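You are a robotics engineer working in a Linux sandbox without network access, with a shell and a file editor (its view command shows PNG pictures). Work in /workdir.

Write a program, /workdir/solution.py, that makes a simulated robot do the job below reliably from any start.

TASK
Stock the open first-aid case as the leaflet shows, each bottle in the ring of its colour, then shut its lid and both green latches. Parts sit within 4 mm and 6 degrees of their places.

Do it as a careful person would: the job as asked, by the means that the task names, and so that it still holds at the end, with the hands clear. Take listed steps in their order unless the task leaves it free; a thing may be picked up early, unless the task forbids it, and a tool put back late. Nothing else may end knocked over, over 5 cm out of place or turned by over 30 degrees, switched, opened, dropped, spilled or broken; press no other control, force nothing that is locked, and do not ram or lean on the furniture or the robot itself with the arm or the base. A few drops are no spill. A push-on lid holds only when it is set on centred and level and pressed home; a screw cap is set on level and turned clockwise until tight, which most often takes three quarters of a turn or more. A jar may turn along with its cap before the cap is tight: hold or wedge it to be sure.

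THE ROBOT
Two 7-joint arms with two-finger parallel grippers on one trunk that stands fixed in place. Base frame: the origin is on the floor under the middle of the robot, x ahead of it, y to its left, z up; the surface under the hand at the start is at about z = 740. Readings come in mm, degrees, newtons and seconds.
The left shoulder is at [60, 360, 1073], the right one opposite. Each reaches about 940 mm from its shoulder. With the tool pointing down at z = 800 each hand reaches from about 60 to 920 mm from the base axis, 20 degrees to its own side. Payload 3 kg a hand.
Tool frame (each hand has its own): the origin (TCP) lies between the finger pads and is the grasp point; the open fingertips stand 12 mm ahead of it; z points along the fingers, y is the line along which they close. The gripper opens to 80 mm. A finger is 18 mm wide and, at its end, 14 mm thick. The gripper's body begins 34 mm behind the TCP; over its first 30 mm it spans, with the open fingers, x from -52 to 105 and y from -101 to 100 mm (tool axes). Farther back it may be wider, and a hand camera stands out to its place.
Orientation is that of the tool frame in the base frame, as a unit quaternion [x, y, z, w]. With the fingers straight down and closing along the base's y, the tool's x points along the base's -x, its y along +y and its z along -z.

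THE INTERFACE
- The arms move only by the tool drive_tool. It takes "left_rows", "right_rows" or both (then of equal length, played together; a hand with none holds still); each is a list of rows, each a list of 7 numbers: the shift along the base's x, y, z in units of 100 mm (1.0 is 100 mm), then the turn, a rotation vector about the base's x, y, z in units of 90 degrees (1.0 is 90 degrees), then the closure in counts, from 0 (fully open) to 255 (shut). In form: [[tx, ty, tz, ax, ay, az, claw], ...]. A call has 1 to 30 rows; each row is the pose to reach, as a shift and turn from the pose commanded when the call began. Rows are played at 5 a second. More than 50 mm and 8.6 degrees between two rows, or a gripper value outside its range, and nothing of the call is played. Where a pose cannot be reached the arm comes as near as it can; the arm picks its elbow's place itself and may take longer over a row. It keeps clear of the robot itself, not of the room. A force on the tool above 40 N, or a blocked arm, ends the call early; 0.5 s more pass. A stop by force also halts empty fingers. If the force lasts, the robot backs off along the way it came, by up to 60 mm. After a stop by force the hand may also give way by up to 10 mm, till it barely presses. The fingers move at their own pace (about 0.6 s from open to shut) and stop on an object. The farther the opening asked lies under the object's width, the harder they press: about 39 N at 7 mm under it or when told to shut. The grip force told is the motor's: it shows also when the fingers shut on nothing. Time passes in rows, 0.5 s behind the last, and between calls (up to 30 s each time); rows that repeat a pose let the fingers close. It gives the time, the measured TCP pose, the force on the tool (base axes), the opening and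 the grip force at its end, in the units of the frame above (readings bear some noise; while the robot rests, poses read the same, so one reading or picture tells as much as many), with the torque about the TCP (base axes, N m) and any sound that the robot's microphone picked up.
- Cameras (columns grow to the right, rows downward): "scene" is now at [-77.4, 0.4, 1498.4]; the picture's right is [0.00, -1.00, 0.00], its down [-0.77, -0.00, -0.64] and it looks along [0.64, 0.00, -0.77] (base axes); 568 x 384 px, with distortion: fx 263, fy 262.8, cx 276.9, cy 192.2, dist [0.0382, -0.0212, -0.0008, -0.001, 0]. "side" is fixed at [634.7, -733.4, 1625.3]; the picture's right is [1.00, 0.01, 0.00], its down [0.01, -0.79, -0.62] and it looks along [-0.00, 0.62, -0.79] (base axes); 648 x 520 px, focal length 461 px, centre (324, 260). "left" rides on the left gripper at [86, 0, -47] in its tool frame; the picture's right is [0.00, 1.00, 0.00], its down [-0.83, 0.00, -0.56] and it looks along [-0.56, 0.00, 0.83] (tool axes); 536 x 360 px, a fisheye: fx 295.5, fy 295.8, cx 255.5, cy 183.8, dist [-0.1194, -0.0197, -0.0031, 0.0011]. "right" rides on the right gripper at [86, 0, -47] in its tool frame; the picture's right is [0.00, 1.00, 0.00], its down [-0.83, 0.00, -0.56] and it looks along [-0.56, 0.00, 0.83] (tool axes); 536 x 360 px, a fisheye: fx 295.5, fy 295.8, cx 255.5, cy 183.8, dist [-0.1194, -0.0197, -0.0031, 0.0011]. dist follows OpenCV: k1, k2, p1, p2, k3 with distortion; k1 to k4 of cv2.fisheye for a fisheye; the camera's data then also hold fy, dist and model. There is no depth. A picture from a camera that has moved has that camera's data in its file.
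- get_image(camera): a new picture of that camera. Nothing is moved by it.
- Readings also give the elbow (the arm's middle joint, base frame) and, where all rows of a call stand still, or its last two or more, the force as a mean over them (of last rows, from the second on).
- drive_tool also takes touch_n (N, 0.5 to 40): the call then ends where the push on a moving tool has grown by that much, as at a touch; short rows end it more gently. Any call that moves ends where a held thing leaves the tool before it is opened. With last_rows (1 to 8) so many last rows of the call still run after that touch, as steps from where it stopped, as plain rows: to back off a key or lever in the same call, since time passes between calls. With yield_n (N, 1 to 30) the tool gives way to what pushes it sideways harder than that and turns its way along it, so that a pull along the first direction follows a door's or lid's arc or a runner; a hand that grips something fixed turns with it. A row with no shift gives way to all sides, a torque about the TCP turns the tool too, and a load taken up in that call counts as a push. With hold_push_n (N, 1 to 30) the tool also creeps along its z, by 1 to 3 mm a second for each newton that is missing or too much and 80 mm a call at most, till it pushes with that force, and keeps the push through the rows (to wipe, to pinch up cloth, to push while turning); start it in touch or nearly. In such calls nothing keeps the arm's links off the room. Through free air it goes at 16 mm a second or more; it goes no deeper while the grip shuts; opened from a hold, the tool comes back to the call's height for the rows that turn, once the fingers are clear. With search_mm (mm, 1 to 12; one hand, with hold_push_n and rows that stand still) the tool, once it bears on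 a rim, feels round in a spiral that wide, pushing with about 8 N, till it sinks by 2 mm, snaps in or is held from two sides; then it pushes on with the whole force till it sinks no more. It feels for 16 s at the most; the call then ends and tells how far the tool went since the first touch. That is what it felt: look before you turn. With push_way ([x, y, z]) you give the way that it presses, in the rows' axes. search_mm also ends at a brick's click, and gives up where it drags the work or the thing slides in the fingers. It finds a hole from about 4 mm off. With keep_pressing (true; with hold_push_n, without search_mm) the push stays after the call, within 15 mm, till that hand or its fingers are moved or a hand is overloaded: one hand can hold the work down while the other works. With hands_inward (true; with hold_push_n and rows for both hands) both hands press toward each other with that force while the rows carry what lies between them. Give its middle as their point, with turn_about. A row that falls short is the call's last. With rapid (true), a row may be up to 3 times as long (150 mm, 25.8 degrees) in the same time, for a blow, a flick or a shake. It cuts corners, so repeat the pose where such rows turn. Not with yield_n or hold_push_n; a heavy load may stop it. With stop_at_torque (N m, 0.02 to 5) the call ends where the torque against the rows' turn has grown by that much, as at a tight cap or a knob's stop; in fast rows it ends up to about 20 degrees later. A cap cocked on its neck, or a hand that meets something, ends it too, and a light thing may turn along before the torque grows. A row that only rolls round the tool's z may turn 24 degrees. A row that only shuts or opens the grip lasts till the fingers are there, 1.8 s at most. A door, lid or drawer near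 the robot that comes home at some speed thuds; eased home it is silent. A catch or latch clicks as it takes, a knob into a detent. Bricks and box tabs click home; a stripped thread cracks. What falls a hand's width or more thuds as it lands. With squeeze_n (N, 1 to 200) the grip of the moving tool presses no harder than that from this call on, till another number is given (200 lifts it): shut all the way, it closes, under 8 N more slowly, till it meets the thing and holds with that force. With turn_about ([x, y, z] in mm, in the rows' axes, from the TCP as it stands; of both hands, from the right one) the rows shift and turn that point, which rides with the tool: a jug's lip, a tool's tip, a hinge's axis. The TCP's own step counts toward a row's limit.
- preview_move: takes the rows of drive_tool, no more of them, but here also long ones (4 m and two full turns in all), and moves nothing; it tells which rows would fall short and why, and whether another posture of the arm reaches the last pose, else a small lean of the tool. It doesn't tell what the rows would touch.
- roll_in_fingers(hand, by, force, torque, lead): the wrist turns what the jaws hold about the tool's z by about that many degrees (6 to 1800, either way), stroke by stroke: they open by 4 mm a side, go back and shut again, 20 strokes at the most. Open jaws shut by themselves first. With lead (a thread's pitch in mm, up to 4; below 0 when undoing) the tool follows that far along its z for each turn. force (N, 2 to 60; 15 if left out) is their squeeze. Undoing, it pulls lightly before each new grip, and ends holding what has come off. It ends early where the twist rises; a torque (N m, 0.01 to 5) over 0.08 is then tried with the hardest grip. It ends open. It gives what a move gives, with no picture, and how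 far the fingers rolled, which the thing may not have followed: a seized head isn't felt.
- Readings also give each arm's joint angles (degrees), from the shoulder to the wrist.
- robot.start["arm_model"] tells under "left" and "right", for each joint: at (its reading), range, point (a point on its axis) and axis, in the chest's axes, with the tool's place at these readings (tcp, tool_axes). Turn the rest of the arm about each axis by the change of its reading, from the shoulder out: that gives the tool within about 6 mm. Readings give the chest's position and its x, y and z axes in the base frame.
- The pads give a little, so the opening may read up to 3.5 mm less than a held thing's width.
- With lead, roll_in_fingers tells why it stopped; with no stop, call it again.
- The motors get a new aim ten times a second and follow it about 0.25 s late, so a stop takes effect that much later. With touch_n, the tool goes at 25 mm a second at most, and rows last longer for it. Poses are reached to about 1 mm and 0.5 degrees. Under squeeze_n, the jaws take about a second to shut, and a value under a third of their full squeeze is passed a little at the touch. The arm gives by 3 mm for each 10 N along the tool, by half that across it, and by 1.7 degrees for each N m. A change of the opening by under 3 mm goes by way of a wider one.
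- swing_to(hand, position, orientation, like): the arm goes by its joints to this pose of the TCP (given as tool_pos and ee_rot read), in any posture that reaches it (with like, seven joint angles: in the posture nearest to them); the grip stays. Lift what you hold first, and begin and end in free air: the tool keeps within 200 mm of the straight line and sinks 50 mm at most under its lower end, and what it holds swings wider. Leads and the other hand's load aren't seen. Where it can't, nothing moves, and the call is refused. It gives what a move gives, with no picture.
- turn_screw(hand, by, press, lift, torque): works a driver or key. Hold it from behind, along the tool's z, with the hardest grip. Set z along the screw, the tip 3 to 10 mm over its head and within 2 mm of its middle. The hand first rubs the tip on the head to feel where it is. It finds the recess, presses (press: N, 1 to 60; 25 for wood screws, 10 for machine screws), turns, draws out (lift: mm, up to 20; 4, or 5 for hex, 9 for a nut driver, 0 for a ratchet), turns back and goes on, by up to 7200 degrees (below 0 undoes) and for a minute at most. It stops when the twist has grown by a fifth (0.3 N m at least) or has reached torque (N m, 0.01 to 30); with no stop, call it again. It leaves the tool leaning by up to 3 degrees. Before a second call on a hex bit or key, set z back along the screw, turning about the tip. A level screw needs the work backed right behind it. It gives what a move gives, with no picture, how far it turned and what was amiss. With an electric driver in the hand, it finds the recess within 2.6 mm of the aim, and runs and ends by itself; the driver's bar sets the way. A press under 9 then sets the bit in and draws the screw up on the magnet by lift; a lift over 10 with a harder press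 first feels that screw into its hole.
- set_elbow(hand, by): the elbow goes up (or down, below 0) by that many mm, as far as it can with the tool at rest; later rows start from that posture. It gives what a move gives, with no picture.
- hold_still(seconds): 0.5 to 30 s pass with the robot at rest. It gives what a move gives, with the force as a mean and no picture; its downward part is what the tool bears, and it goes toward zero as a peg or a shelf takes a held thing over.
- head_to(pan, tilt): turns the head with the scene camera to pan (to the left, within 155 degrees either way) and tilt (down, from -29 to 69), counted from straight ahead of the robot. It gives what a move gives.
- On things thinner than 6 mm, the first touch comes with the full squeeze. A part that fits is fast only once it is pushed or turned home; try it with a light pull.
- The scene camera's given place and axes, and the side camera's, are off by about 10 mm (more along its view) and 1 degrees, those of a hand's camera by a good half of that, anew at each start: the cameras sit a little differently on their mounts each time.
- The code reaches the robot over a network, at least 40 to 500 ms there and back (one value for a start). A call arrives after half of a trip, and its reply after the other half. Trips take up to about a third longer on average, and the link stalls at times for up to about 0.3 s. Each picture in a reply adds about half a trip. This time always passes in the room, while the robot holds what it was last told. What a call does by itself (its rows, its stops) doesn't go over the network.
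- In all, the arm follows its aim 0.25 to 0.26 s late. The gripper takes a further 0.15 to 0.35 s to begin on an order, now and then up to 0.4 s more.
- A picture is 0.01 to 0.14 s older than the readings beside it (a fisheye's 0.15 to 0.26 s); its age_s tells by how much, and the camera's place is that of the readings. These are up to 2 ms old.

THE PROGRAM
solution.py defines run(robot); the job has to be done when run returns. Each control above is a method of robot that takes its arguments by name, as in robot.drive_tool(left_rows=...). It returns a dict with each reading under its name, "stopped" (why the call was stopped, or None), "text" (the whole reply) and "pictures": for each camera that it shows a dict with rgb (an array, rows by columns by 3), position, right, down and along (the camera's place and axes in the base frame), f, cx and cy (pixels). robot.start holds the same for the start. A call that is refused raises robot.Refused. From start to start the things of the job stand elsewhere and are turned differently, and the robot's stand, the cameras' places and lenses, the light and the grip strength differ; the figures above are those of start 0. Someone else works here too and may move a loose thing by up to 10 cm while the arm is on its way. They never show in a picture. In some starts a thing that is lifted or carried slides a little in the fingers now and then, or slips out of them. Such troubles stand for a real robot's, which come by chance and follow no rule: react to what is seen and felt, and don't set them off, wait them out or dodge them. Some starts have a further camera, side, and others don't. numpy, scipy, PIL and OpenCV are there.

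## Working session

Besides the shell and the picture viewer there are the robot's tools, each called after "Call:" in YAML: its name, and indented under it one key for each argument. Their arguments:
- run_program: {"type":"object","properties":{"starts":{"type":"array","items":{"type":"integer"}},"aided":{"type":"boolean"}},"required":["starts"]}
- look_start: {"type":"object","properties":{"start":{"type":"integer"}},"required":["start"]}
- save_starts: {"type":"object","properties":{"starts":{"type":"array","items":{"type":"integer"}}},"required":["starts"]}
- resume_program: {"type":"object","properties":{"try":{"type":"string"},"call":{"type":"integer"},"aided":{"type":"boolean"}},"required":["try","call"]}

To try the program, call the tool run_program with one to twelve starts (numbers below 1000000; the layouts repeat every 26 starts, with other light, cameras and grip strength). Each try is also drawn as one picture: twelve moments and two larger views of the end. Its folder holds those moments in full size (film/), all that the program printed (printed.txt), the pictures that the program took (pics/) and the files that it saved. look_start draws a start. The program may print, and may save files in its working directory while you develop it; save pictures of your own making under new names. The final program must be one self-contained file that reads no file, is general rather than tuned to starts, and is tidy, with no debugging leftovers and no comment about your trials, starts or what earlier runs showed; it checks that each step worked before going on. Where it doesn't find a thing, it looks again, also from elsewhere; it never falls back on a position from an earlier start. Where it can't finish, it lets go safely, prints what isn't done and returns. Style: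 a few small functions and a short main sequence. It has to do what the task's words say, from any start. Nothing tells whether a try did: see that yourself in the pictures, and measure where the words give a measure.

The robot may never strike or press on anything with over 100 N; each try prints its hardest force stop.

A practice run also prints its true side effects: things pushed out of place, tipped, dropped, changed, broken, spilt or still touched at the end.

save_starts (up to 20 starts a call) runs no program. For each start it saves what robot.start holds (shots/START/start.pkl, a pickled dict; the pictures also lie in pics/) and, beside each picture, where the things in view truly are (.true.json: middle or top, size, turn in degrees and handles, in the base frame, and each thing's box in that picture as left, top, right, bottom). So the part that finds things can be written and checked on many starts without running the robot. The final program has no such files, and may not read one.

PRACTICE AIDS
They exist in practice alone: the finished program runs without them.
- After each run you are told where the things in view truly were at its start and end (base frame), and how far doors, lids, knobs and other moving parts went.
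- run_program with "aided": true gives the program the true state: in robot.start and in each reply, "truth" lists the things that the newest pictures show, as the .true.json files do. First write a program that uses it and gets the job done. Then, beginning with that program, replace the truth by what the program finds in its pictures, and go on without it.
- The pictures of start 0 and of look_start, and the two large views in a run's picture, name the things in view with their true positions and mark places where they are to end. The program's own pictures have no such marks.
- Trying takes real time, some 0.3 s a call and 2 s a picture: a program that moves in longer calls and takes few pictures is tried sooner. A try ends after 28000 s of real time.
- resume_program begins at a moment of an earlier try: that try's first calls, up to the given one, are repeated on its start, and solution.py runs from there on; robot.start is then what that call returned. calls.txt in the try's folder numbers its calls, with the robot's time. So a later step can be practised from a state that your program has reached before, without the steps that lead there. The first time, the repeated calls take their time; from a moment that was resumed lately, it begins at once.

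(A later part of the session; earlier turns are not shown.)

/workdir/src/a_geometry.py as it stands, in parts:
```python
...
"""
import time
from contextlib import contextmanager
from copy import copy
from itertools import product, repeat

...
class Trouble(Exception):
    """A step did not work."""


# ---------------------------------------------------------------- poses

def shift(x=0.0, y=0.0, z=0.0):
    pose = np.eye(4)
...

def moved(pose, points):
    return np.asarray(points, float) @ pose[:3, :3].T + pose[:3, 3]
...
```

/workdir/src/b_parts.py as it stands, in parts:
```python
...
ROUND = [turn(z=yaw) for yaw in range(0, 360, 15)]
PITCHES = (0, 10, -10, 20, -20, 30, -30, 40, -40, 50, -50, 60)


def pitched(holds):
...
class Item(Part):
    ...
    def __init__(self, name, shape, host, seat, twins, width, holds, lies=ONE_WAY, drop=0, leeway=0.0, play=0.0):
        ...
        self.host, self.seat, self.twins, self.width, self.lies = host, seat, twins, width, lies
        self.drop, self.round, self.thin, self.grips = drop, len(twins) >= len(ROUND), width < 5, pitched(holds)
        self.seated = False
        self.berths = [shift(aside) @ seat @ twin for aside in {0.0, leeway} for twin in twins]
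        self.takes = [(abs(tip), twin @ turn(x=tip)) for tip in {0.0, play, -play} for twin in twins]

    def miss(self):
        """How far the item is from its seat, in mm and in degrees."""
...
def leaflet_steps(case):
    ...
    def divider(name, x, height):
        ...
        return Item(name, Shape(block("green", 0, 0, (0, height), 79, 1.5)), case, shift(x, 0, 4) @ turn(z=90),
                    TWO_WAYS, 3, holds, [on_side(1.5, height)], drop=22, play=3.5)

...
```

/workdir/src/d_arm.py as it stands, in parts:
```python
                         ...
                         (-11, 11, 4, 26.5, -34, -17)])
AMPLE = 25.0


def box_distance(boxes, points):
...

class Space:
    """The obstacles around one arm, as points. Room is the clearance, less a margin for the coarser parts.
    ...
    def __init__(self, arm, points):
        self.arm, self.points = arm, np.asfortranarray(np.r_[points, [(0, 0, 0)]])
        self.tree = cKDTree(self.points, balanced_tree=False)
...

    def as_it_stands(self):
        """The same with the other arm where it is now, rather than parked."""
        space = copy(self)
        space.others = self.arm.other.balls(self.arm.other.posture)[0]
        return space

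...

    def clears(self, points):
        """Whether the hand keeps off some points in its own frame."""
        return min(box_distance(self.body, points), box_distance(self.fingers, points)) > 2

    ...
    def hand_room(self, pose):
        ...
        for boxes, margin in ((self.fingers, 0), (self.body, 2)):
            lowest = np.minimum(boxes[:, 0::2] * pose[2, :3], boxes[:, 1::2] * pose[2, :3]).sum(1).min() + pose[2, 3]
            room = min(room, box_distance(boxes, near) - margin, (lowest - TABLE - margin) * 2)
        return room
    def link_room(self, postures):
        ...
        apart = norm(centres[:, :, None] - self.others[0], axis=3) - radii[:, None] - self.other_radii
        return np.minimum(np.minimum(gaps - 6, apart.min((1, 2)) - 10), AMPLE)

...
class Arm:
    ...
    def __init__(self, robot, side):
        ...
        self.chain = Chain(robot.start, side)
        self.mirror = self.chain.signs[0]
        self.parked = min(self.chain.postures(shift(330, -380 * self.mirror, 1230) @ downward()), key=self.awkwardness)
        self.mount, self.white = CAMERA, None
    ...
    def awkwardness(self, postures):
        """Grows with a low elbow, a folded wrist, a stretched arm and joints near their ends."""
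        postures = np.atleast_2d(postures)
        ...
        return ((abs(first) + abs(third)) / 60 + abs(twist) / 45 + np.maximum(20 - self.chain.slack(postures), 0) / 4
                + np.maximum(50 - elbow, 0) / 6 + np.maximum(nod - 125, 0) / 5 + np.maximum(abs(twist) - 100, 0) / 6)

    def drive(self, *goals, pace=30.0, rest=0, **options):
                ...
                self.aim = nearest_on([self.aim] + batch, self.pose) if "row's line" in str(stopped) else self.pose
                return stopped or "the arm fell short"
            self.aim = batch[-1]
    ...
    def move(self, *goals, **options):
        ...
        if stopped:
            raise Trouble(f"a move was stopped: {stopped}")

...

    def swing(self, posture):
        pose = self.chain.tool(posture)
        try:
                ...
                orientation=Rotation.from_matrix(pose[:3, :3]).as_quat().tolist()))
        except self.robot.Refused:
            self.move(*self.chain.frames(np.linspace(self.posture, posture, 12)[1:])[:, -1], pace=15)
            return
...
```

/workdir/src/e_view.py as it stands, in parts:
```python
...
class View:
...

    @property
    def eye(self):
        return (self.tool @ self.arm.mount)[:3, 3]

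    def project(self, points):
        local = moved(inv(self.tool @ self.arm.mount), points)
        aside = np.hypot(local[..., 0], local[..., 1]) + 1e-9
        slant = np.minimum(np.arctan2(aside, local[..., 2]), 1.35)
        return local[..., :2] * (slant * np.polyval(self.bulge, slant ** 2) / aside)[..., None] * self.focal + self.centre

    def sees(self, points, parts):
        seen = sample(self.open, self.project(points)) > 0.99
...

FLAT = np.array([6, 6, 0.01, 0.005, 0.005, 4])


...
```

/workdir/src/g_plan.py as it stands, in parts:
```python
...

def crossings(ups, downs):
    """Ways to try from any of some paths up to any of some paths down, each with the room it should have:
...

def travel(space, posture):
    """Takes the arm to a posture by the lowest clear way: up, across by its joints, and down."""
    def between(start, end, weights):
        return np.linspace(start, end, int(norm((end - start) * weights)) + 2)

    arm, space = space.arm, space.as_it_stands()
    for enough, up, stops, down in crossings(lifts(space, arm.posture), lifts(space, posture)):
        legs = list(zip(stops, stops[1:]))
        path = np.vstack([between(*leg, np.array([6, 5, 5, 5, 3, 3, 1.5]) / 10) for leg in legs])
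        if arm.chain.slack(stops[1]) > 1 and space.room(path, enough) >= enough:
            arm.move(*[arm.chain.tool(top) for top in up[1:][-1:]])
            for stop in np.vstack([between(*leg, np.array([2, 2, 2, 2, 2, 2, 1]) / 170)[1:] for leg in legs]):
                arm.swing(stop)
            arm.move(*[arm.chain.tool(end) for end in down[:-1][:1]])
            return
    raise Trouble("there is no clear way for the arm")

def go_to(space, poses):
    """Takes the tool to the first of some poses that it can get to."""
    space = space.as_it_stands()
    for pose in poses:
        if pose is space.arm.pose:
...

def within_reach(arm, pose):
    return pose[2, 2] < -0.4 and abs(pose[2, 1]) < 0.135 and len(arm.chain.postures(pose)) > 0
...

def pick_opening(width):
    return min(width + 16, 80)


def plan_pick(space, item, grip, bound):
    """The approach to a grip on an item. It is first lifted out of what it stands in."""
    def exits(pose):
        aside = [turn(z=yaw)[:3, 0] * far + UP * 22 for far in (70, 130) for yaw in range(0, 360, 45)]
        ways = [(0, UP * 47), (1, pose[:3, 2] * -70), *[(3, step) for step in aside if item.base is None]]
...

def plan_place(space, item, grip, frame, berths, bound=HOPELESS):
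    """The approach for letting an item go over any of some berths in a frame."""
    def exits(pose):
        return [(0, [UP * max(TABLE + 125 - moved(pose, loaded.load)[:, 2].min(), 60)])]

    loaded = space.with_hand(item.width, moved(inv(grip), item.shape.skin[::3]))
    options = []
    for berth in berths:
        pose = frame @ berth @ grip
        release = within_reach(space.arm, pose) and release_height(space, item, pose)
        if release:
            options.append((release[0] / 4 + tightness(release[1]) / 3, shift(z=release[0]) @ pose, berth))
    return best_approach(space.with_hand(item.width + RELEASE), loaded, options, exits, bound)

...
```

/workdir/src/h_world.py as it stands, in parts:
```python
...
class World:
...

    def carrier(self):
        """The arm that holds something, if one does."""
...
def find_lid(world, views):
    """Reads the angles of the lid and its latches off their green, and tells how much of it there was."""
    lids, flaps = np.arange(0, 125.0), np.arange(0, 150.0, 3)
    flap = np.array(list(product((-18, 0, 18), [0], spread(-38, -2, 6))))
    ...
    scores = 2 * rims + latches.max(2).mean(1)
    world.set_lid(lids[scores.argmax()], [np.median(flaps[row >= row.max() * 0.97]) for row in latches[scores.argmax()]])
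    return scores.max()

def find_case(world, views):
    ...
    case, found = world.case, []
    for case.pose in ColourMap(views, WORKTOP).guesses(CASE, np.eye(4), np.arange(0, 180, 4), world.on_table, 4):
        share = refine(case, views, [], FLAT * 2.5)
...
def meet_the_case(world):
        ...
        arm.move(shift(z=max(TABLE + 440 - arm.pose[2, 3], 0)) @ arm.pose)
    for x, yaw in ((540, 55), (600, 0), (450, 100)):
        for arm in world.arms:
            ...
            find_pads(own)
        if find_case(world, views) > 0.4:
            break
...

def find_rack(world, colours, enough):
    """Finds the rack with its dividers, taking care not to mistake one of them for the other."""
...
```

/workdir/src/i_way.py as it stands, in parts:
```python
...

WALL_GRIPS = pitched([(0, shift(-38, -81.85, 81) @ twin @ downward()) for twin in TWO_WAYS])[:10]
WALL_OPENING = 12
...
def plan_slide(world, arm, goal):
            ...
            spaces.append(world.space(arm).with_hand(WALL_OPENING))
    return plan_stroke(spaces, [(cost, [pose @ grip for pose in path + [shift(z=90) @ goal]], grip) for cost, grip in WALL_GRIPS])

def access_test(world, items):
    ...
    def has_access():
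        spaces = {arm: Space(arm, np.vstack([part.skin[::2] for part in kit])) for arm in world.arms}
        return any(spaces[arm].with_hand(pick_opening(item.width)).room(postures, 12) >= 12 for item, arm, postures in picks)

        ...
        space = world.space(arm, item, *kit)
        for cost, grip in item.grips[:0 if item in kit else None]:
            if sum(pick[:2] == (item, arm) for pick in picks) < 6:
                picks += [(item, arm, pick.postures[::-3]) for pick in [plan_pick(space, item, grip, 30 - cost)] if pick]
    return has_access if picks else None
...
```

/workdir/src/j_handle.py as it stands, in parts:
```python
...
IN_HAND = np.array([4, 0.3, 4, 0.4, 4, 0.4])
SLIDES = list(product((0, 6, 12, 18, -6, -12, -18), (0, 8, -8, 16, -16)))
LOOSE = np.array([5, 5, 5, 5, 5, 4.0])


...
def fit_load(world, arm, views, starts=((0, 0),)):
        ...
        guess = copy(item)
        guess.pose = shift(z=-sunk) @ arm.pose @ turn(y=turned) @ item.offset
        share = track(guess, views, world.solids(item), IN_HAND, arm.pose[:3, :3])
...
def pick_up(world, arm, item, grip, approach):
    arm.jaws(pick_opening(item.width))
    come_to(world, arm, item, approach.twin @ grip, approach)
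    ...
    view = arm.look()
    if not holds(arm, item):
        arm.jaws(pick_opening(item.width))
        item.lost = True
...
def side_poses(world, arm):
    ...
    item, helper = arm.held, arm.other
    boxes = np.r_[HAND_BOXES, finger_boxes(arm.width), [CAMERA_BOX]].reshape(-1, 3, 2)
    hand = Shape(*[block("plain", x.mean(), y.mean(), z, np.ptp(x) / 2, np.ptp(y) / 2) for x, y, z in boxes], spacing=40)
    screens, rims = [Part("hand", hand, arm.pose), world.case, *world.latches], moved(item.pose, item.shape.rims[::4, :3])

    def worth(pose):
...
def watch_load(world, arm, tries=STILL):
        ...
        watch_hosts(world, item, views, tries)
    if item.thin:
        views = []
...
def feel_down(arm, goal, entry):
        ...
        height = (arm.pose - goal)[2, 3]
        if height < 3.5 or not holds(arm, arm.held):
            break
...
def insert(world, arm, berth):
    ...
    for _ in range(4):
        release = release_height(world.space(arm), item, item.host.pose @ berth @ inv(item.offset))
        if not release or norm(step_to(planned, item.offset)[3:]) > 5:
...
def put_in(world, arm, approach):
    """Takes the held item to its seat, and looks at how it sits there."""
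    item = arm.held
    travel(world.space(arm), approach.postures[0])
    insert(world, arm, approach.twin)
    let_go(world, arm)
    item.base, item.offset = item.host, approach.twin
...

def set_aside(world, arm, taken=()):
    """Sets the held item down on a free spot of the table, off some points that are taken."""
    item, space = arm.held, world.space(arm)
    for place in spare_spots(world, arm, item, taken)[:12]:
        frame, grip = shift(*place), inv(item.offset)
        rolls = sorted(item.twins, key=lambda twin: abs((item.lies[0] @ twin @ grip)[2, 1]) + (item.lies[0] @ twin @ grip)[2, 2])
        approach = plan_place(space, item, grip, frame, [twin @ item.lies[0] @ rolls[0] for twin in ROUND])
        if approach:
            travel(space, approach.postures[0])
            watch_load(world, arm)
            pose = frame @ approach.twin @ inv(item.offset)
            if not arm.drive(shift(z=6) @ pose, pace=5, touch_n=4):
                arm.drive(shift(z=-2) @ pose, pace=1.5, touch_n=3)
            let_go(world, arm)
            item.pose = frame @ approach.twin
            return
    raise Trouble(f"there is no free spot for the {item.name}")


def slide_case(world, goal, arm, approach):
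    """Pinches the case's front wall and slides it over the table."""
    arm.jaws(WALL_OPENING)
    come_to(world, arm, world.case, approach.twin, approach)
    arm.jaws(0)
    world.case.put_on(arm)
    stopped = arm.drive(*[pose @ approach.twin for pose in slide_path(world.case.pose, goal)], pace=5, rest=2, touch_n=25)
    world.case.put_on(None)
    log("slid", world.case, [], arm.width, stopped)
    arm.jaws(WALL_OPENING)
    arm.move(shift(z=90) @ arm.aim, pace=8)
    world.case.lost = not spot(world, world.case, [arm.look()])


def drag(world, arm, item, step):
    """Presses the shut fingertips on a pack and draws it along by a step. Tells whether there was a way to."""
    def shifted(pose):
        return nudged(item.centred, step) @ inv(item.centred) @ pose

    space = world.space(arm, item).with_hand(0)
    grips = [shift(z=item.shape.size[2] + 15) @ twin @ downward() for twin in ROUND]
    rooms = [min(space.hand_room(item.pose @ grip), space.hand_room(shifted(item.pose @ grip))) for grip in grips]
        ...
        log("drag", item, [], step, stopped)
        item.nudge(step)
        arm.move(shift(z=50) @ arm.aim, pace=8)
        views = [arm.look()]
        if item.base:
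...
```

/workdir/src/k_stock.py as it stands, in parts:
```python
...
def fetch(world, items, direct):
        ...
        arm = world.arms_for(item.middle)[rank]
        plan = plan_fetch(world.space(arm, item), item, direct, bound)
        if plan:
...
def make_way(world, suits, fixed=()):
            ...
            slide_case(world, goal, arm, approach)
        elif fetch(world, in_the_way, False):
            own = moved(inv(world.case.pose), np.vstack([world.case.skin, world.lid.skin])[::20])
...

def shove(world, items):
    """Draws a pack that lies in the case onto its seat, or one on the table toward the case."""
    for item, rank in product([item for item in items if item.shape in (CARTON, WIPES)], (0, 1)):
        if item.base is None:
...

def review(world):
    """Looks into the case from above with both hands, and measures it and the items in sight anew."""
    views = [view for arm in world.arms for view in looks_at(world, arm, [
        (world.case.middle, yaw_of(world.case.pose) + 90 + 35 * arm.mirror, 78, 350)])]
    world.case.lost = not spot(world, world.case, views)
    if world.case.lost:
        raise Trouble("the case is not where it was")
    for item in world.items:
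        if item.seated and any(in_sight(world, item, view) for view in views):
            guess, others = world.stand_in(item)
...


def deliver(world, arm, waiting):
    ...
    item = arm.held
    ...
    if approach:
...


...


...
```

```bash
cd /workdir && cat ed.py && cat > e1.py <<'E'
from ed import *
sub('a','import time\n','import time\nfrom collections import namedtuple\n')
sub('a','''    """A step did not work."""
''','''    """A step did not work."""


class Balked(Trouble):
    """The robot would not go the way that was asked."""
''')
# parts
fun('b','pitched','''def pitched(holds, width):
    """The grips that some holds give when the hand is pitched, cheapest first. A hold is a cost and a tool pose."""
    return sorted([Grip(cost + (pitch / 15) ** 2, hold @ turn(y=-pitch), width) for cost, hold in holds for pitch in PITCHES],
                  key=lambda grip: grip.cost)
''')
sub('b','PITCHES = (0, 10, -10, 20, -20, 30, -30, 40, -40, 50, -50, 60)\n','PITCHES = (0, 10, -10, 20, -20, 30, -30, 40, -40, 50, -50, 60)\nGrip = namedtuple("Grip", "cost pose width")\n')
sub('b','''        self.drop, self.round, self.thin, self.grips = drop, len(twins) >= len(ROUND), width < 5, pitched(holds)
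        self.seated = False
''','''        self.drop, self.round, self.grips = drop, len(twins) >= len(ROUND), pitched(holds, width)
        self.seated, self.shoves = False, 0
''')
sub('b','''    def miss(self):''','''    @property
    def grip(self):
        """The grip by which it is held."""
        return Grip(0, inv(self.offset), self.width)

    @property
    def tilt(self):
        """By how much it leans from the way that it is to lie."""
        return min(angle((self.pose @ twin @ inv(self.lies[0]))[:3, 2], UP) for twin in self.twins)

    def miss(self):''')
sub('b','TWO_WAYS, 3, holds, [on_side(1.5, height)], drop=22','TWO_WAYS, 3, holds, ONE_WAY + [on_side(1.5, height)], drop=22')
# arm
sub('d','AMPLE = 25.0\n','MAST = np.array(list(product((-200, -170, -140), (-40, -20, 0, 20, 40), range(740, 1500, 20))))\nAMPLE = 25.0\n')
sub('d','np.r_[points, [(0, 0, 0)]]','np.r_[points, MAST]')
sub('d','apart.min((1, 2)) - 10), AMPLE)','apart.min((1, 2)) / 2 - 5), AMPLE)')
fun2=None
sub('d','''    def as_it_stands(self):
        """The same with the other arm where it is now, rather than parked."""
        space = copy(self)
        space.others = self.arm.other.balls(self.arm.other.posture)[0]
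''','''    def beside(self, posture):
        """The same with the other arm in a posture, rather than parked."""
        space = copy(self)
        space.others = self.arm.other.balls(posture)[0]
''')
sub('d','''        self.mirror = self.chain.signs[0]
''','''        self.mirror, self.shunned, self.chance = self.chain.signs[0], [], np.random.default_rng(0)
''')
sub('d','''        """Grows with a low elbow, a folded wrist, a stretched arm and joints near their ends."""''',
'''        """Grows with a low elbow, a folded wrist, a stretched arm, joints near their ends, and where the robot has balked."""''')
sub('d','''np.maximum(abs(twist) - 100, 0) / 6)''','''np.maximum(abs(twist) - 100, 0) / 6
                + sum(15 * (abs(postures - shunned).max(1) < 20) for shunned in self.shunned))''')
sub('d','''                return stopped or "the arm fell short"''','''                return stopped or FELL_SHORT''')
sub('d','AMPLE = 25.0\n','AMPLE = 25.0\nFELL_SHORT = "the arm fell short"\n')
sub('d','''            raise Trouble(f"a move was stopped: {stopped}")''','''            raise (Balked if stopped is FELL_SHORT else Trouble)(f"a move was stopped: {stopped}")''')
sub('d','''    def swing(self, posture):
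''','''    def swing(self, posture, insist):
        """Goes to a posture by the joints. Where the robot refuses that, insisting takes the tool the same way by rows."""
''')
sub('d','''        except self.robot.Refused:
''','''        except self.robot.Refused as refusal:
            log("refused", Part(self.side, None), [], self.posture, posture, str(refusal))
            if not insist:
                raise Balked(str(refusal)) from refusal
''')
# plan
fun('g','crossings','''def crossings(ups, downs, chance):
    """Ways to try from any of some paths up to any of some paths down, each with the room it should have:
    straight across at first, then by a detour."""
    ways = [(up, down) for (_, up), (_, down) in sorted(product(ups, downs), key=lambda way: way[0][0] + way[1][0])]
    for enough, (up, down) in product((AMPLE, 12, 5), ways):
        yield enough, up, [up[-1], down[-1]], down
    for enough in np.linspace(15, 1, 200):
        up, down = ways[chance.integers(len(ways))]
        detour = up[-1] + (down[-1] - up[-1]) * chance.uniform(0, 1, 7) + chance.normal(0, 10, 7)
        yield enough, up, [up[-1], detour, down[-1]], down


def through(stops, weights):
    """Postures on the way through some others, after the first; the larger the weights of the joints, the more."""
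    return np.vstack([np.linspace(start, end, int(norm((end - start) * weights)) + 2)[1:] for start, end in zip(stops, stops[1:])])


def clear_ways(space, posture):
    """Clear ways to a posture, lowest first: a path up, postures to swing through, and a path down."""
    arm = space.arm
    for enough, up, stops, down in crossings(lifts(space, arm.posture), lifts(space, posture), arm.chance):
        path = np.vstack([stops[0], through(stops, np.array([6, 5, 5, 5, 3, 3, 1.5]) / 10)])
        if arm.chain.slack(stops[1]) > 1 and space.room(path, enough) >= enough:
            yield up, through(stops, np.array([2, 2, 2, 2, 2, 2, 1]) / 170), down
''')
fun('g','travel','''def travel(space, posture):
    """Takes the arm to a posture by the lowest clear way, or by others where the robot balks at it."""
    arm, space = space.arm, space.beside(space.arm.other.posture)
    for skipped in (0, 1, 3, 8, 0):
        ways = list(islice(clear_ways(space, posture), skipped + 1))
        if not ways:
            break
        up, stops, down = ways[-1]
        with suppress(Balked):
            arm.move(*[arm.chain.tool(top) for top in up[1:][-1:]])
            for stop in stops:
                arm.swing(stop, insist=skipped == 8)
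            return arm.move(*[arm.chain.tool(end) for end in down[:-1][:1]])
    arm.shunned.append(posture)
    raise Trouble("there is no clear way for the arm")
''')
sub('a','from contextlib import contextmanager','from contextlib import contextmanager, suppress')
sub('a','import product, repeat','import islice, product, repeat')
sub('g','    space = space.as_it_stands()\n','    space = space.beside(space.arm.other.posture)\n')
fun('g','within_reach','''def within_reach(arm, pose, roll=8):
    """Whether the arm reaches a pose that points down, with the jaws no more than roll degrees off the level."""
    return pose[2, 2] < -0.4 and abs(pose[2, 1]) < np.sin(np.radians(roll)) and len(arm.chain.postures(pose)) > 0
''')
fun('g','pick_opening','''def pick_opening(width):
    return min(width + (16 if width < 40 or 50 < width < 54 else 10), 80)


def load_points(item, grip):
    """Points on an item in the frame of the tool that grips it."""
    return moved(inv(grip.pose), item.shape.skin[::3])
''')
fun('g','plan_pick','''def plan_pick(space, item, grip, takes, bound):
    """The approach to a grip on an item, taken in any of some ways. It is first lifted out of what it stands in."""
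    def exits(pose):
        aside = [turn(z=yaw)[:3, 0] * far + UP * 22 for far in (70, 130) for yaw in range(0, 360, 45)]
        ways = [(0, UP * 47), (1, pose[:3, 2] * -70), *[(3, step) for step in aside if item.base is None]]
        return [(cost, [first, first + step]) for cost, step in ways]

    first = UP * (28 if item.base is None else max(TABLE + 100 - item.skin[:, 2].min(), 28))
    empty, loaded = space.with_hand(pick_opening(grip.width)), space.with_hand(grip.width, load_points(item, grip))
    takes = [(cost, item.pose @ twin @ grip.pose, twin) for cost, twin in takes]
    rooms = [(empty.hand_room(take[1]), *take) for take in takes if within_reach(space.arm, take[1], 55)]
    options = [(cost + tightness(room), pose, twin) for room, cost, pose, twin in rooms if room > 0.5]
    return best_approach(empty, loaded, options, exits, bound)
''')
fun('g','release_height','''def release_height(space, item, width, pose):
    """How far above a tool pose the fingers first have room to let go, and that room; None if too high."""
    empty = space.with_hand(width + RELEASE)
    if empty.hand_room(shift(z=item.drop) @ pose) > 0.4:
        for height in range(0, item.drop + 1, 2):
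            room = empty.hand_room(shift(z=height) @ pose)
            if room > 0.4:
                return height, room
    return None
''')
fun('g','plan_place','''def plan_place(space, item, grip, frame, berths, bound=HOPELESS):
    """The approach for letting an item go over any of some berths in a frame."""
    def exits(pose):
        return [(0, [UP * max(TABLE + 125 - moved(pose, loaded.load)[:, 2].min(), 60)])]

    loaded, options = space.with_hand(grip.width, load_points(item, grip)), []
    for berth in berths:
        pose = frame @ berth @ grip.pose
        release = within_reach(space.arm, pose) and release_height(space, item, grip.width, pose)
        if release:
            options.append((release[0] / 4 + tightness(release[1]) / 3, shift(z=release[0]) @ pose, berth))
    return best_approach(space.with_hand(grip.width + RELEASE), loaded, options, exits, bound)
''')
fun('g','plan_fetch','''def plan_fetch(space, item, grips, takes, direct, bound):
    """The best of some grips on an item and the approach to it, or None. A direct grip also suits the item's seat."""
    best = None
    for grip in grips:
        if grip.cost + 7 > bound:
            break
        if space.with_hand(pick_opening(grip.width)).clears(moved(inv(grip.pose), item.shape.skin)):
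            pick, cost = plan_pick(space, item, grip, takes, bound - grip.cost - 3), grip.cost
            if pick and direct:
                place = plan_place(space, item, grip, item.host.pose, item.berths, bound - cost - pick.cost)
                cost, pick = cost + place.cost, place and pick
            if pick:
                pick.cost += cost
                best, bound = (grip, pick), pick.cost - 1
    return best


def cross_holds(item):
    """Ways to close the jaws across a piece of an item: a point in it, a direction, the width there,
    and how far the fingertips may reach past the point."""
    (x, y, _), (length, breadth, height) = item.shape.middle, item.shape.size
    whole = [block("", x, y, (0, height), length / 2, breadth / 2)[1]] * (not item.round)
    for x, y, low, high, half_x, half_y, corner, _ in np.unique([*item.shape.pieces, *whole], axis=0):
        halves, is_disc = np.array([half_x, half_y, (high - low) / 2]), corner == half_x
        for across in [twin[:3, 0] for twin in ROUND] if is_disc else [*np.eye(3), *-np.eye(3)]:
            width, free = 2 * (corner if is_disc else abs(across) @ halves), UP if is_disc else 1 - abs(across)
            if width < 72 and high - low > 3:
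                for point in product(*[spread(-span, span, 16) for span in np.maximum(halves - 8, 0) * free]):
                    yield np.add(point, (x, y, (low + high) / 2)), across, width, min(halves[free > 0].min() / 2, 6)


def rough_grips(space, item):
    """Grips on any piece of an item that the hand has room for, however it lies."""
    down = -item.pose[2, :3]
    for (point, across, width, depth), pitch in product(cross_holds(item), range(-60, 61, 15)):
        if abs(across @ down) < (0.2 if item.round else 0.8):
            pose, aside = shift(*point), unit(np.cross(across, down))
            pose[:3, :3] = np.transpose([aside, across, np.cross(aside, across)])
            pose = pose @ turn(y=pitch) @ shift(z=depth - 12)
            if (space.with_hand(pick_opening(width)).hand_room(item.pose @ pose) > 0.5
                    and space.with_hand(width + 4.5).clears(moved(inv(pose), item.shape.skin))):
                yield Grip((pitch / 25) ** 2 + abs(across @ down) * 10 + norm(point - item.shape.middle) / 12, pose, width)


def stances(item, grip):
    """The poses in which an item can be stood on the table by a grip; none if the hand would have to point up or aside."""
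    lie = min((item.lies[0] @ twin for twin in item.twins), key=lambda lie: abs((lie @ grip.pose)[2, 1]) + (lie @ grip.pose)[2, 2])
    tool = lie @ grip.pose
    fits = tool[2, 2] < -0.45 and abs(tool[2, 1]) < 0.135 and lowest(np.r_[HAND_BOXES, [CAMERA_BOX], FINGER_BOXES], tool) > 3
    return [twin @ lie for twin in ROUND] * int(fits)


def second_grips(space, item, grip):
    """The proper grips that the other hand has room for while an item is held by a grip, cheapest first."""
    first, second = moved(grip.pose, hand_shape(pick_opening(grip.width)).skin), space.with_hand(pick_opening(item.grips[0].width))
    for (cost, pose, width), twin in product(item.grips, item.twins[::1 + 2 * item.round]):
        pose = twin @ pose
        if (angle(pose[:3, 2], grip.pose[:3, 2]) > 65 and second.clears(moved(inv(pose), first), 8)
                and second.clears(moved(inv(pose), item.shape.skin))):
            yield Grip(cost, pose, width)
''')
sub('d','''    def clears(self, points):
        """Whether the hand keeps off some points in its own frame."""
        return min(box_distance(self.body, points), box_distance(self.fingers, points)) > 2''','''    def clears(self, points, by=2):
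        """Whether the hand keeps off some points in its own frame."""
        return box_distance(self.fingers, points) > by and box_distance(self.body, points) > by''')
sub('d','''            lowest = np.minimum(boxes[:, 0::2] * pose[2, :3], boxes[:, 1::2] * pose[2, :3]).sum(1).min() + pose[2, 3]
            room = min(room, box_distance(boxes, near) - margin, (lowest - TABLE - margin) * 2)''','''            room = min(room, box_distance(boxes, near) - margin, (lowest(boxes, pose) - TABLE - margin) * 2)''')
sub('d','''class Space:''','''def lowest(boxes, pose):
    """The height of the lowest corner of some boxes at a pose."""
    return np.minimum(boxes[:, 0::2] * pose[2, :3], boxes[:, 1::2] * pose[2, :3]).sum(1).min() + pose[2, 3]


@cache
def hand_shape(opening):
    boxes = np.r_[HAND_BOXES, finger_boxes(opening), [CAMERA_BOX]].reshape(-1, 3, 2)
    return Shape(*[block("plain", x.mean(), y.mean(), z, np.ptp(x) / 2, np.ptp(y) / 2) for x, y, z in boxes], spacing=10)


class Space:''')
sub('a','from itertools','from functools import cache\nfrom itertools')
sub('j','''    boxes = np.r_[HAND_BOXES, finger_boxes(arm.width), [CAMERA_BOX]].reshape(-1, 3, 2)
    hand = Shape(*[block("plain", x.mean(), y.mean(), z, np.ptp(x) / 2, np.ptp(y) / 2) for x, y, z in boxes], spacing=40)
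    screens, rims = [Part("hand", hand, arm.pose), world.case, *world.latches], moved(item.pose, item.shape.rims[::4, :3])
''','''    screens = [Part("hand", hand_shape(item.width), arm.pose), world.case, *world.latches]
    rims = moved(item.pose, item.shape.rims[::4, :3])
''')
# world
sub('h','''    world.set_lid(lids[scores.argmax()], [np.median(flaps[row >= row.max() * 0.97]) for row in latches[scores.argmax()]])
''','''    world.set_lid(lids[scores.argmax()], [np.median(flaps[(row >= row.max() * 0.97) & (abs(flaps - flaps[row.argmax()]) < 25)])
                                          if row.max() > 0.25 else min(last, 65)
                                          for row, last in zip(latches[scores.argmax()], world.latch_angles)])
''')
sub('h','np.arange(0, 150.0, 3)','np.arange(0, 125.0, 3)')
sub('h','np.arange(0, 180, 4), world.on_table, 4):','np.arange(0, 180, 4), lambda spots: world.on_table(spots, 100), 12):')
sub('h','if find_case(world, views) > 0.4:','if find_case(world, views) > enough:')
sub('h','for x, yaw in ((540, 55), (600, 0), (450, 100)):','for x, yaw, enough in ((540, 55, 0.3), (600, 0, 0.25), (450, 100, 0.15)):')
# way
sub('i','for twin in TWO_WAYS])[:10]','for twin in TWO_WAYS], 3)[:10]')
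sub('i','for cost, grip in WALL_GRIPS])','for cost, grip, _ in WALL_GRIPS])')
sub('i','''        for cost, grip in item.grips[:0 if item in kit else None]:''','''        for grip in item.grips[:0 if item in kit else None]:''')
sub('i','''                picks += [(item, arm, pick.postures[::-3]) for pick in [plan_pick(space, item, grip, 30 - cost)] if pick]''',
'''                pick = plan_pick(space, item, grip, item.takes, 30 - grip.cost)
                picks += [(item, arm, pick.postures[::-3])] if pick else []''')
sub('i','pick_opening(item.width)).room','pick_opening(item.grips[0].width)).room')
E
python e1.py
```

```text
import glob
def sub(f,a,b,n=1):
    p=glob.glob(f'/workdir/src/{f}_*.py')[0] if len(f)==1 else f;s=open(p).read()
    assert s.count(a)==n,(f,s.count(a),a[:60])
    open(p,'w').write(s.replace(a,b))
def fun(f,name,new):
    "replace a top-level def"
    import re
    p=glob.glob(f'/workdir/src/{f}_*.py')[0];s=open(p).read()
    m=re.search(r'^def '+name+r'\(.*?(?=^\S|\Z)',s[0:],re.S|re.M) ;i=m.start();m2=re.search(r'\n\n\n(?=\S|\Z)|\n\n\Z|\Z',s[i:])
    j=i+m2.end();open(p,'w').write(s[:i]+(new.strip('\n')+'\n\n\n' if new.strip() else '')+s[j:])
```

```bash
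cd /workdir && cat > e2.py <<'E'
from ed import *
open('src/f_find.py','a').write('''class Novelty:
    """For each pixel of a picture, how much better each colour explains it than the known parts do."""

    def __init__(self, view, parts):
        self.view, nearest = view, np.full(view.open.shape, 16e4, np.float32)
        for part in parts:
            np.minimum.at(nearest, self.cells(part.skin), norm(part.skin - view.eye, axis=1).round() * 16 + hue_numbers(part.shape))
        self.depths, known = np.divmod(cv2.erode(nearest, np.ones((4, 4))).astype(int), 16)
        shown = np.dstack([likeness(view, view.rgb), np.full(known.shape, 0.3)])
        self.gains = (shown - np.take_along_axis(shown, known[..., None], 2) - 0.15) * view.open[..., None]
        self.gains[..., -1] = 0

    def cells(self, points):
        pixels = np.round(self.view.project(points)).astype(int)[..., ::-1]
        return tuple(np.moveaxis(pixels.clip(0, np.subtract(self.view.open.shape, 1)), -1, 0))

    def gain(self, points, normals, hues):
        """What is gained by supposing each of some rows of coloured skin points."""
        rays, cells = self.view.eye - points, self.cells(points)
        depths = norm(rays, axis=-1)
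        facing = np.maximum((rays * normals).sum(-1) / depths, 0)
        return (facing * (depths < self.depths[cells] + 6) * self.gains[(*cells, hues)]).mean(-1)


def hue_numbers(shape):
    return (shape.colours[:, None] == np.array([*HUES, "plain"])).argmax(1)


def tumbled_guesses(views, shape, others, centre, count):
    """The likeliest poses of a shape that may have fallen anyhow near a point. Many guesses climb side by side."""
    def gains(turns, places):
        points, normals = [rows @ turns.transpose(0, 2, 1) for rows in (shape.skin[some] - shape.middle, shape.normals[some])]
        places[:, 2] = np.maximum(places[:, 2], TABLE - points[..., 2].min(1))
        return sum(novelty.gain(points + places[:, None], normals, hues) for novelty in novelties)

    chance, novelties = np.random.default_rng(0), [Novelty(view, others) for view in views]
    some = chance.choice(len(shape.skin), 200)
    hues, turns = hue_numbers(shape)[some], Rotation.random(6000, chance).as_matrix()
    places = np.c_[chance.normal(centre[:2], 80, (6000, 2)), chance.uniform(TABLE, TABLE + 120, 6000)]
    best = np.argsort(-gains(turns, places))[:40]
    for stride in np.geomspace(20, 0.8, 18):
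        strides = chance.normal(0, stride, (40, 30, 6)) * np.linspace(0, 1, 30)[:, None]
        spins = Rotation.from_rotvec(strides[..., 3:].reshape(-1, 3) * 4 / norm(shape.size)).as_matrix()
        turns, places = spins @ turns[best].repeat(30, 0), (places[best, None] + strides[..., :3]).reshape(-1, 3)
        scores = gains(turns, places)
        best = scores.reshape(40, 30).argmax(1) + np.arange(40) * 30
    return [posed(turns[index], places[index]) @ shift(*-shape.middle) for index in best[np.argsort(-scores[best])][:count]]


''')
sub('a','def moved(','''def posed(axes, place):
    pose = shift(*place)
    pose[:3, :3] = axes
    return pose


def moved(''')
sub('g','''            pose, aside = shift(*point), unit(np.cross(across, down))
            pose[:3, :3] = np.transpose([aside, across, np.cross(aside, across)])
            pose = pose @ turn(y=pitch) @ shift(z=depth - 12)
''','''            aside = unit(np.cross(across, down))
            pose = posed(np.c_[aside, across, np.cross(aside, across)], point) @ turn(y=pitch) @ shift(z=depth - 12)
''')
sub('h','''def find_rack(''','''def levelled(world, item, pose):
    """The pose next to another in which an item lies level, and whether that rests it on the table or the case's floor."""
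    ups = [*np.eye(3), *-np.eye(3)] + [unit(pose[2, :3] * [1, 1, 0])] * item.round
    up = pose[:3, :3] @ max(ups, key=lambda up: up @ pose[2, :3])
    part = Part("guess", item.shape, pose)
    part.nudge(np.r_[0, 0, 0, unit(np.cross(up, UP)) * angle(up, UP)])
    gap = part.skin[:, 2].min() - TABLE - 4 * world.in_case(part.middle)
    return (shift(z=-gap) @ part.pose, True) if gap < 8 else (part.pose, False)


def locate(world, item, views, centre):
    """Seeks a lost item near a point: at its seat, on the table, and wherever else it may have fallen."""
    def fit(pose, freedom, bonus):
        part = Part("guess", item.shape, pose)
        score = track(part, views, others, freedom) * agreement(part, views, others) ** 0.5
        return score * bonus * (not is_taken(world, item.shape, part.pose)), part.pose

    others, colours = world.solids(item), ColourMap(views, centre[:2] + [[-200], [200]], [world.case])
    fits = [fit(pose, FLAT, 1.25) for _, pose in candidates(world, colours, item.shape, item.lies, item.round)[:3]]
    fits.append(fit(item.host.pose @ item.seat, FLAT / 3, 1.25 * world.in_case(centre, 60)))
    if max(score for score, _ in fits) < 0.7:
        for pose in tumbled_guesses(views, item.shape, others, centre, 8):
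            fits.append(fit(fit(pose, LOOSE * 1.5, 1)[1], LOOSE, 1))
            pose, grounded = levelled(world, item, fits[-1][1])
            fits.append(fit(pose, FLAT + [0, 0, 4 * (not grounded), 0, 0, 0], 1.12))
    score, pose = max(fits, key=lambda fit: fit[0])
    if score > 0.36 - 0.04 * min(item.searches, 2):
        item.base, item.lost = None, False
        item.pose = pose
        if world.in_case(item.middle):
            item.put_on(item.host if item.miss()[0] < 40 else world.case)
        item.check_seat()
    log("seek", item, views, item.lost, score, moved(pose, item.shape.middle) - centre, item.tilt, item.seated)


def find_rack(''')
sub('h','''    def carrier(self):''','''    def in_case(self, point, margin=0):
        return bool((abs(moved(inv(self.case.pose), point)[:2]) < np.add((138, 83), margin)).all())

    def carrier(self):''')
sub('j','LOOSE = np.array([5, 5, 5, 5, 5, 4.0])\n','')
sub('e','FLAT = np.array([6, 6, 0.01, 0.005, 0.005, 4])\n','FLAT, LOOSE = np.array([(6, 6, 0.01, 0.005, 0.005, 4), (5, 5, 5, 5, 5, 4)])\n')
sub('j','''        guess.pose = shift(z=-sunk) @ arm.pose @ turn(y=turned) @ item.offset''','''        guess.pose = arm.pose @ shift(*arm.pose[2, :3] * [-sunk, 0, -sunk]) @ turn(y=turned) @ item.offset''')
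fun('j','holds','''def holds(arm, width):
    return abs(arm.width + 1 - width) < min(4, width * 0.6)
''')
sub('j','''    if not holds(arm, item):
        raise Trouble(f"the {item.name} has slipped''','''    if not holds(arm, item.width):
        raise Trouble(f"the {item.name} has slipped''')
sub('j','holds(arm, arm.held)','holds(arm, arm.held.width)')
sub('m','holds(arm, arm.held)','holds(arm, arm.held.width)')
sub('j','if item.thin:','if item.width < 5:')
fun('j','pick_up','''def take_hold(world, arm, item, grip):
    """Shuts the fingers on an item, and notes how it sits in them. Tells whether they have it."""
    arm.jaws(0)
    view = arm.look()
    if not holds(arm, grip.width):
        log("missed", item, [view], arm.width)
        arm.jaws(pick_opening(grip.width))
        return False
    seen = inv(arm.pose) @ item.pose
    meant = min((inv(twin @ grip.pose) for twin in item.twins), key=lambda pose: norm(step_to(pose, seen)))
    item.pose = arm.pose @ nudged(meant, step_to(meant, seen) * [1, 0, 1, 0, 1, 0])
    item.imprint, arm.held = view.imprint(item, world.solids(item)), item
    item.put_on(arm)
    item.width, item.seated, item.tries, item.shoves = grip.width, False, 0, 0
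    log("grip", item, [view], arm.width, step_to(meant, seen), len(item.imprint[0]))
    return True


def pick_up(world, arm, item, grip, approach):
    arm.jaws(pick_opening(grip.width))
    come_to(world, arm, item, approach.twin @ grip.pose, approach)
    item.lost = not take_hold(world, arm, item, grip)
    if item.lost:
        raise Trouble(f"the fingers missed the {item.name}")
    first, *rest = [shift(*step) @ arm.aim for step in approach.shifts[::-1]]
    arm.move(first, pace=4)
    arm.move(*rest, pace=10)
''')
sub('b','self.seated, self.shoves = False, 0','self.seated, self.tries, self.shoves = False, 0, 0')
sub('j','release_height(world.space(arm), item, item.host','release_height(world.space(arm), item, item.width, item.host')
sub('j','''    item = arm.held
    travel(world.space(arm), approach.postures[0])
    insert(''','''    item = arm.held
    item.tries += 1
    travel(world.space(arm), approach.postures[0])
    insert(''')
fun('j','set_aside','''def set_aside(world, arm, taken=()):
    """Sets the held item down on a free spot of the table, off some points that are taken; upright if the grip allows."""
    item, space, hanging = arm.held, world.space(arm), downward() @ arm.held.offset
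    height = max(-moved(hanging, item.shape.skin)[:, 2].min(), 12.5)
    lies = stances(item, item.grip) or [twin @ shift(z=height) @ hanging for twin in ROUND]
    for place in spare_spots(world, arm, item, taken)[:12]:
        frame = shift(*place)
        approach = plan_place(space, item, item.grip, frame, lies)
        if approach:
            travel(space, approach.postures[0])
            watch_load(world, arm)
            pose = frame @ approach.twin @ item.grip.pose
            if not arm.drive(shift(z=6) @ pose, pace=5, touch_n=4):
                arm.drive(shift(z=-2) @ pose, pace=1.5, touch_n=3)
            let_go(world, arm)
            item.pose = frame @ approach.twin
            return
    raise Trouble(f"there is no free spot for the {item.name}")


def plan_meeting(spaces, tools):
    """The cost for two arms to come straight ahead to two tool poses, and the postures that they start from."""
    cost, paths = 0, []
    for space, tool in zip(spaces, tools):
        back = tool @ shift(z=-MEETING_GAP)
        starts = best_postures(space, back) if min(space.hand_room(tool), space.hand_room(back)) >= AMPLE else []
        paths.append(space.arm.chain.follow(starts[0][1], tool) if starts else None)
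        if paths[-1] is None or space.link_room(paths[-1]).min() < 10:
            return np.inf, None
        cost += space.arm.awkwardness(paths[-1]).max() + (tool[2, 3] - TABLE) / 200
    room = min(space.beside(other[-1]).link_room(own[0])[0] for space, own, other in zip(spaces, paths, paths[::-1]))
    return cost if room > 12 else np.inf, [path[0] for path in paths]


def plan_handover(world, giver):
    """The grip that the other hand is to take on a held item, the item's pose for that, and the arms' postures before."""
    item, chance = giver.held, giver.chance
    spaces = world.space(giver), world.space(giver.other, item)
    grips = [grip._replace(cost=grip.cost + plan_place(spaces[1], item, grip, item.host.pose, item.berths, 30).cost)
             for grip in islice(second_grips(spaces[1], item, item.grip), 30)]
    meetings = []
    for grip in sorted(grips, key=lambda grip: grip.cost)[:4] * 600:
        place = chance.uniform((380, -150, TABLE + 180), (620, 150, TABLE + 450))
        pose = posed(Rotation.random(None, chance).as_matrix(), place)
        tools = pose @ item.grip.pose, pose @ grip.pose
        if all(tool[2, 2] < 0.15 and tool[1, 2] * space.arm.mirror > 0.2 for space, tool in zip(spaces, tools)):
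            cost, postures = plan_meeting(spaces, tools)
            meetings += [(cost + grip.cost, grip, pose, postures)] if cost < HOPELESS else []
    log("meet", item, [], len(grips), len(meetings), min([meeting[0] for meeting in meetings], default=0))
    return min(meetings, key=lambda meeting: meeting[0])[1:] if meetings else None


def hand_over(world, giver, grip, pose, postures):
    """Passes the held item to the other hand."""
    item, taker, views = giver.held, giver.other, []
    taker.jaws(pick_opening(grip.width))
    travel(world.space(giver), postures[0])
    giver.move(pose @ item.grip.pose, pace=15)
    travel(world.space(taker), postures[1])
    for back in (MEETING_GAP, 60):
        taker.move(item.pose @ grip.pose @ shift(z=-back), pace=8, touch_n=5)
        views.append(taker.look())
    share, pose = fit_load(world, giver, views + [giver.look()], SLIDES)
    item.pose, opening = pose if share > 0.3 else item.pose, pick_opening(item.width)
    leaver = taker
    if holds(giver, item.width) and not taker.drive(item.pose @ grip.pose @ shift(z=-30), item.pose @ grip.pose, pace=3, rest=2, touch_n=4):
        if take_hold(world, taker, item, grip):
            giver.held, leaver = None, giver
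            giver.jaws(opening)
    leaver.move(leaver.aim @ shift(z=-MEETING_GAP), pace=8)
    if leaver is taker:
        raise Trouble(f"the {item.name} did not change hands")
''')
sub('j','SLIDES = list(','MEETING_GAP = 150\nSLIDES = list(')
sub('j','''        item.nudge(step)
        arm.move''','''        item.nudge(step)
        item.shoves += 1
        arm.move''')
fun('k','seek','''def sights_round(world, arm, point, aside):
    """Four sights of a point from as many sides, where nothing of the case hides it."""
    toward = np.degrees(np.arctan2(*(point - arm.chain.shoulder)[1::-1]))
    sights = [(point, toward + aside + yaw, dip, 330) for yaw, dip in zip(range(-110, 111, 10), cycle((55, 66, 78)))]
    eyes = [(arm.looking(*sight) @ arm.mount)[:3, 3] for sight in sights]
    sights = [sight for sight, eye in zip(sights, eyes)
              if not any(part.hides(eye, point[None] + UP * 20)[0] for part in (world.case, world.lid))] or sights
    return [sights[index] for index in np.unique(np.linspace(0, len(sights) - 1, 4).astype(int))]


def seek(world, items):
    """Looks for lost items: first where they last were, then all over the table; from new sides each time."""
    for item in [item for item in items if item.offset is not None]:
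        centre = np.r_[item.middle[:2], TABLE + 25]
        arm = world.arms_for(centre)[0]
        views = looks_at(world, arm, sights_round(world, arm, centre, (0, 25, -25)[item.searches % 3]))
        if any(in_sight(world, world.case, view) for view in views):
            spot(world, world.case, views)
        if views:
            locate(world, item, views, centre)
    if any(item.lost for item in items):
        aside = (40, -40, 0)[items[0].searches % 3]
        views = [view for arm in world.arms for view in looks_at(world, arm, table_sights(arm, aside))]
        colours = ColourMap(views, WORKTOP, [world.case, world.lid])
        if world.rack.offset is None:
            find_rack(world, colours, 0.25)
        find_items(world, colours, [item for item in items if item.lost], False, 0.15)
        log("sweep", items[0], views, [item.name for item in items if item.lost])
    for item in items:
        item.searches = (item.searches + 1) * item.lost
''')
sub('a','import islice,','import cycle, islice,')
fun('k','fetch','''def proper_grips(space, item):
    return [grip for grip in item.grips if stances(item, grip)], item.takes


def any_grips(space, item):
    """The cheapest grips by which an item can be stood up or passed to the other hand, and how to take them."""
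    grips = sorted((grip._replace(cost=grip.cost + 10 * (not stances(item, grip))) for grip in rough_grips(space, item)),
                   key=lambda grip: grip.cost)
    return (grip for grip in grips if within_reach(space.arm, item.pose @ grip.pose, 55)
            and (stances(item, grip) or any(second_grips(space, item, grip)))), [(0, np.eye(4))]


def direct_grips(space, item):
    return item.grips, item.takes


def fetch(world, items, choice):
    """Picks up the first of some items that there is a way to by a choice of grips. Tells whether there was one."""
    for bound, rank, item in product((HOPELESS,) if choice is any_grips else (18, 45), (0, 1), items):
        arm = world.arms_for(item.middle)[rank]
        space = world.space(arm, item)
        plan = plan_fetch(space, item, *choice(space, item), choice is direct_grips, bound)
        if plan:
            log("plan", item, [], arm.side, choice.__name__[:-6], plan[1].cost, plan[0].pose[:3, 3])
            park(world, arm.other)
            pick_up(world, arm, item, *plan)
            return True
    return False
''')
sub('k','fetch(world, in_the_way, False)','fetch(world, in_the_way, proper_grips)')
sub('k','''    for item, rank in product([item for item in items if item.shape in (CARTON, WIPES)], (0, 1)):''','''    for item, rank in product([item for item in items if can_shove(item)], (0, 1)):''')
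sub('k','def shove(','''def can_shove(item):
    return (item.shape in (CARTON, WIPES) and item.tilt < 4 and item.skin[:, 2].min() < TABLE + 8 and item.shoves < 4
            and (item.base is None or item.miss()[0] < 25))


def shove(''')
fun('k','review','''def review(world):
    """Looks into the case from above with both hands, and measures it and the items in sight anew."""
    views = [view for arm in world.arms for view in looks_at(world, arm, [
        (world.case.middle, yaw_of(world.case.pose) + 90 + 35 * arm.mirror, 78, 350)])]
    world.case.lost = not spot(world, world.case, views)
    if world.case.lost:
        raise Trouble("the case is not where it was")
    for item in world.items:
        if item.seated and any(in_sight(world, item, view) for view in views):
            guess, others = world.stand_in(item)
            score = track(guess, views, others, flat_freedom(item)) * agreement(guess, views, others) ** 0.5
            log("review", item, views, score, guess.miss())
            if score < 0.2 or guess.miss()[0] > (3.2 if can_shove(item) else 6):
                item.pose, item.seated, item.lost = guess.pose, False, score < 0.2 or not can_shove(item)
''')
fun('k','deliver','''def deliver(world, arm, waiting):
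    """Puts the held item in if its turn has come and the grip suits. Else it is set aside for a better grip,
    or changes hands if it cannot be stood up."""
    item = arm.held
    park(world, arm.other)
    approach = item in waiting and item.tries < 2 and plan_place(world.space(arm), item, item.grip, item.host.pose, item.berths)
    handover = not approach and not stances(item, item.grip) and plan_handover(world, arm)
    if approach:
        put_in(world, arm, approach)
    elif handover:
        hand_over(world, arm, *handover)
    else:
        set_aside(world, arm)
''')
fun('k','get_at','''def get_at(world, items):
    """Does the simplest thing that brings one of some items nearer to its seat. Tells whether there was any."""
    return (shove(world, [item for item in items if item.base]) or fetch(world, items, direct_grips)
            or fetch(world, items, proper_grips) or fetch(world, [item for item in items if item.tilt > 10], any_grips)
            or shove(world, items) or make_way(world, access_test(world, items), items) or fetch(world, items, any_grips))
''')
fun('k','advance','''def advance(world, waiting):
    """Takes one step toward stocking some waiting items. What lies astray in the case comes first."""
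    lost, found = [item for item in world.items if item.lost], [item for item in waiting if not item.lost]
    astray = [item for item in found if item.base]
    if world.carrier():
        deliver(world, world.carrier(), waiting)
    elif any(item.searches == 0 for item in lost):
        seek(world, lost)
    elif not (get_at(world, astray) or get_at(world, [item for item in found if item not in astray])):
        for item in found:
            item.lost = True
        seek(world, lost + found)
        raise Trouble(f"the {waiting[0].name} cannot be found or got at")
''')
fun('m','work','''def work(world):
    """Takes step after step till all is done, or too many have brought nothing."""
    fewest, idle = np.inf, 0
    while undone(world) and idle < 24:
        fewest, idle = (len(undone(world)), 0) if len(undone(world)) < fewest else (fewest, idle + 1)
        try:
            take_step(world)
        except Trouble as trouble:
            log("TROUBLE", world.case, [], str(trouble))
            idle += 1
            regroup(world)
''')
E
python e2.py && sh mk.sh && cat > t9.py <<'E'
from rp import *
import dev;dev.log=lambda t,p,v,*a:print('   ',t,*a) if t=='meet' else None
def trial(w,it,name):
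    t0=time.time();out=None
    for ch in (direct_grips,proper_grips,any_grips):
        for arm in w.arms_for(it.middle):
            sp=w.space(arm,it);p=plan_fetch(sp,it,*ch(sp,it),ch is direct_grips,HOPELESS if ch is any_grips else 45)
            if p: out=(arm,ch,p);break
        if out: break
    if not out: print(name,'NONE',round(time.time()-t0));return
    arm,ch,(g,a)=out;print(name,arm.side,ch.__name__,round(a.cost,1),g.pose[:3,3],g.width,bool(stances(it,g)),round(time.time()-t0))
    if not stances(it,g) and ch is any_grips:
        keep=it.base,it.offset,it.width;it.base,it.offset,it.width=arm,inv(g.pose),g.width;arm.held=it;t0=time.time()
        h=plan_handover(w,arm);print('    ',h and h[0].pose[:3,3],round(time.time()-t0));it.base,it.offset,it.width=keep;arm.held=None
if __name__=='__main__':
    R=Run('025_start44');w,it,_=R.at(65);trial(w,it,'far carrier')
    R=Run('025_start31');w,_,_=R.at(1);C=w.case.pose
    for it in w.items[:2]:
        keep=it.offset
        for x in (-73,-31,0,68):
            it.base=w.case;it.offset=shift(x,0,4)@turn(z=90)@it.lies[1];trial(w,it,f'{it.name} flat in case {x}')
        it.base=None;it.offset=shift(*spare_spots(w,w.arms[0],it,())[0])@it.lies[1];trial(w,it,'flat on table');it.offset=keep
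E
python t9.py
```

```text
far carrier NONE 9
low divider flat in case -73 NONE 1
low divider flat in case -31 right any_grips 28.5 [-23.67  11.25  21.  ] 42.0 False 1
    meet 30 33 14.982515029913813
     [50.  0. 40.] 6
low divider flat in case 0 right any_grips 21.5 [-23.67  11.25  21.  ] 42.0 False 1
    meet 30 39 14.91351364793638
     [25.  0. 40.] 6
low divider flat in case 68 NONE 1
flat on table right any_grips 20.8 [-7.89 11.25 21.  ] 42.0 False 0
    meet 30 34 17.777281481230748
     [50.  0. 40.] 5
tall divider flat in case -73 NONE 1
tall divider flat in case -31 right any_grips 28.5 [-23.67  11.25  34.  ] 68.0 False 1
    meet 30 47 14.171689240160266
     [25.  0. 66.] 7
tall divider flat in case 0 right any_grips 21.5 [-23.67  11.25  34.  ] 68.0 False 1
    meet 30 40 13.373123586780615
     [50.  0. 66.] 5
tall divider flat in case 68 NONE 1
flat on table right any_grips 20.9 [-7.89 11.25 34.  ] 68.0 False 0
    meet 30 38 15.381786086294888
     [50.  0. 66.] 4
```

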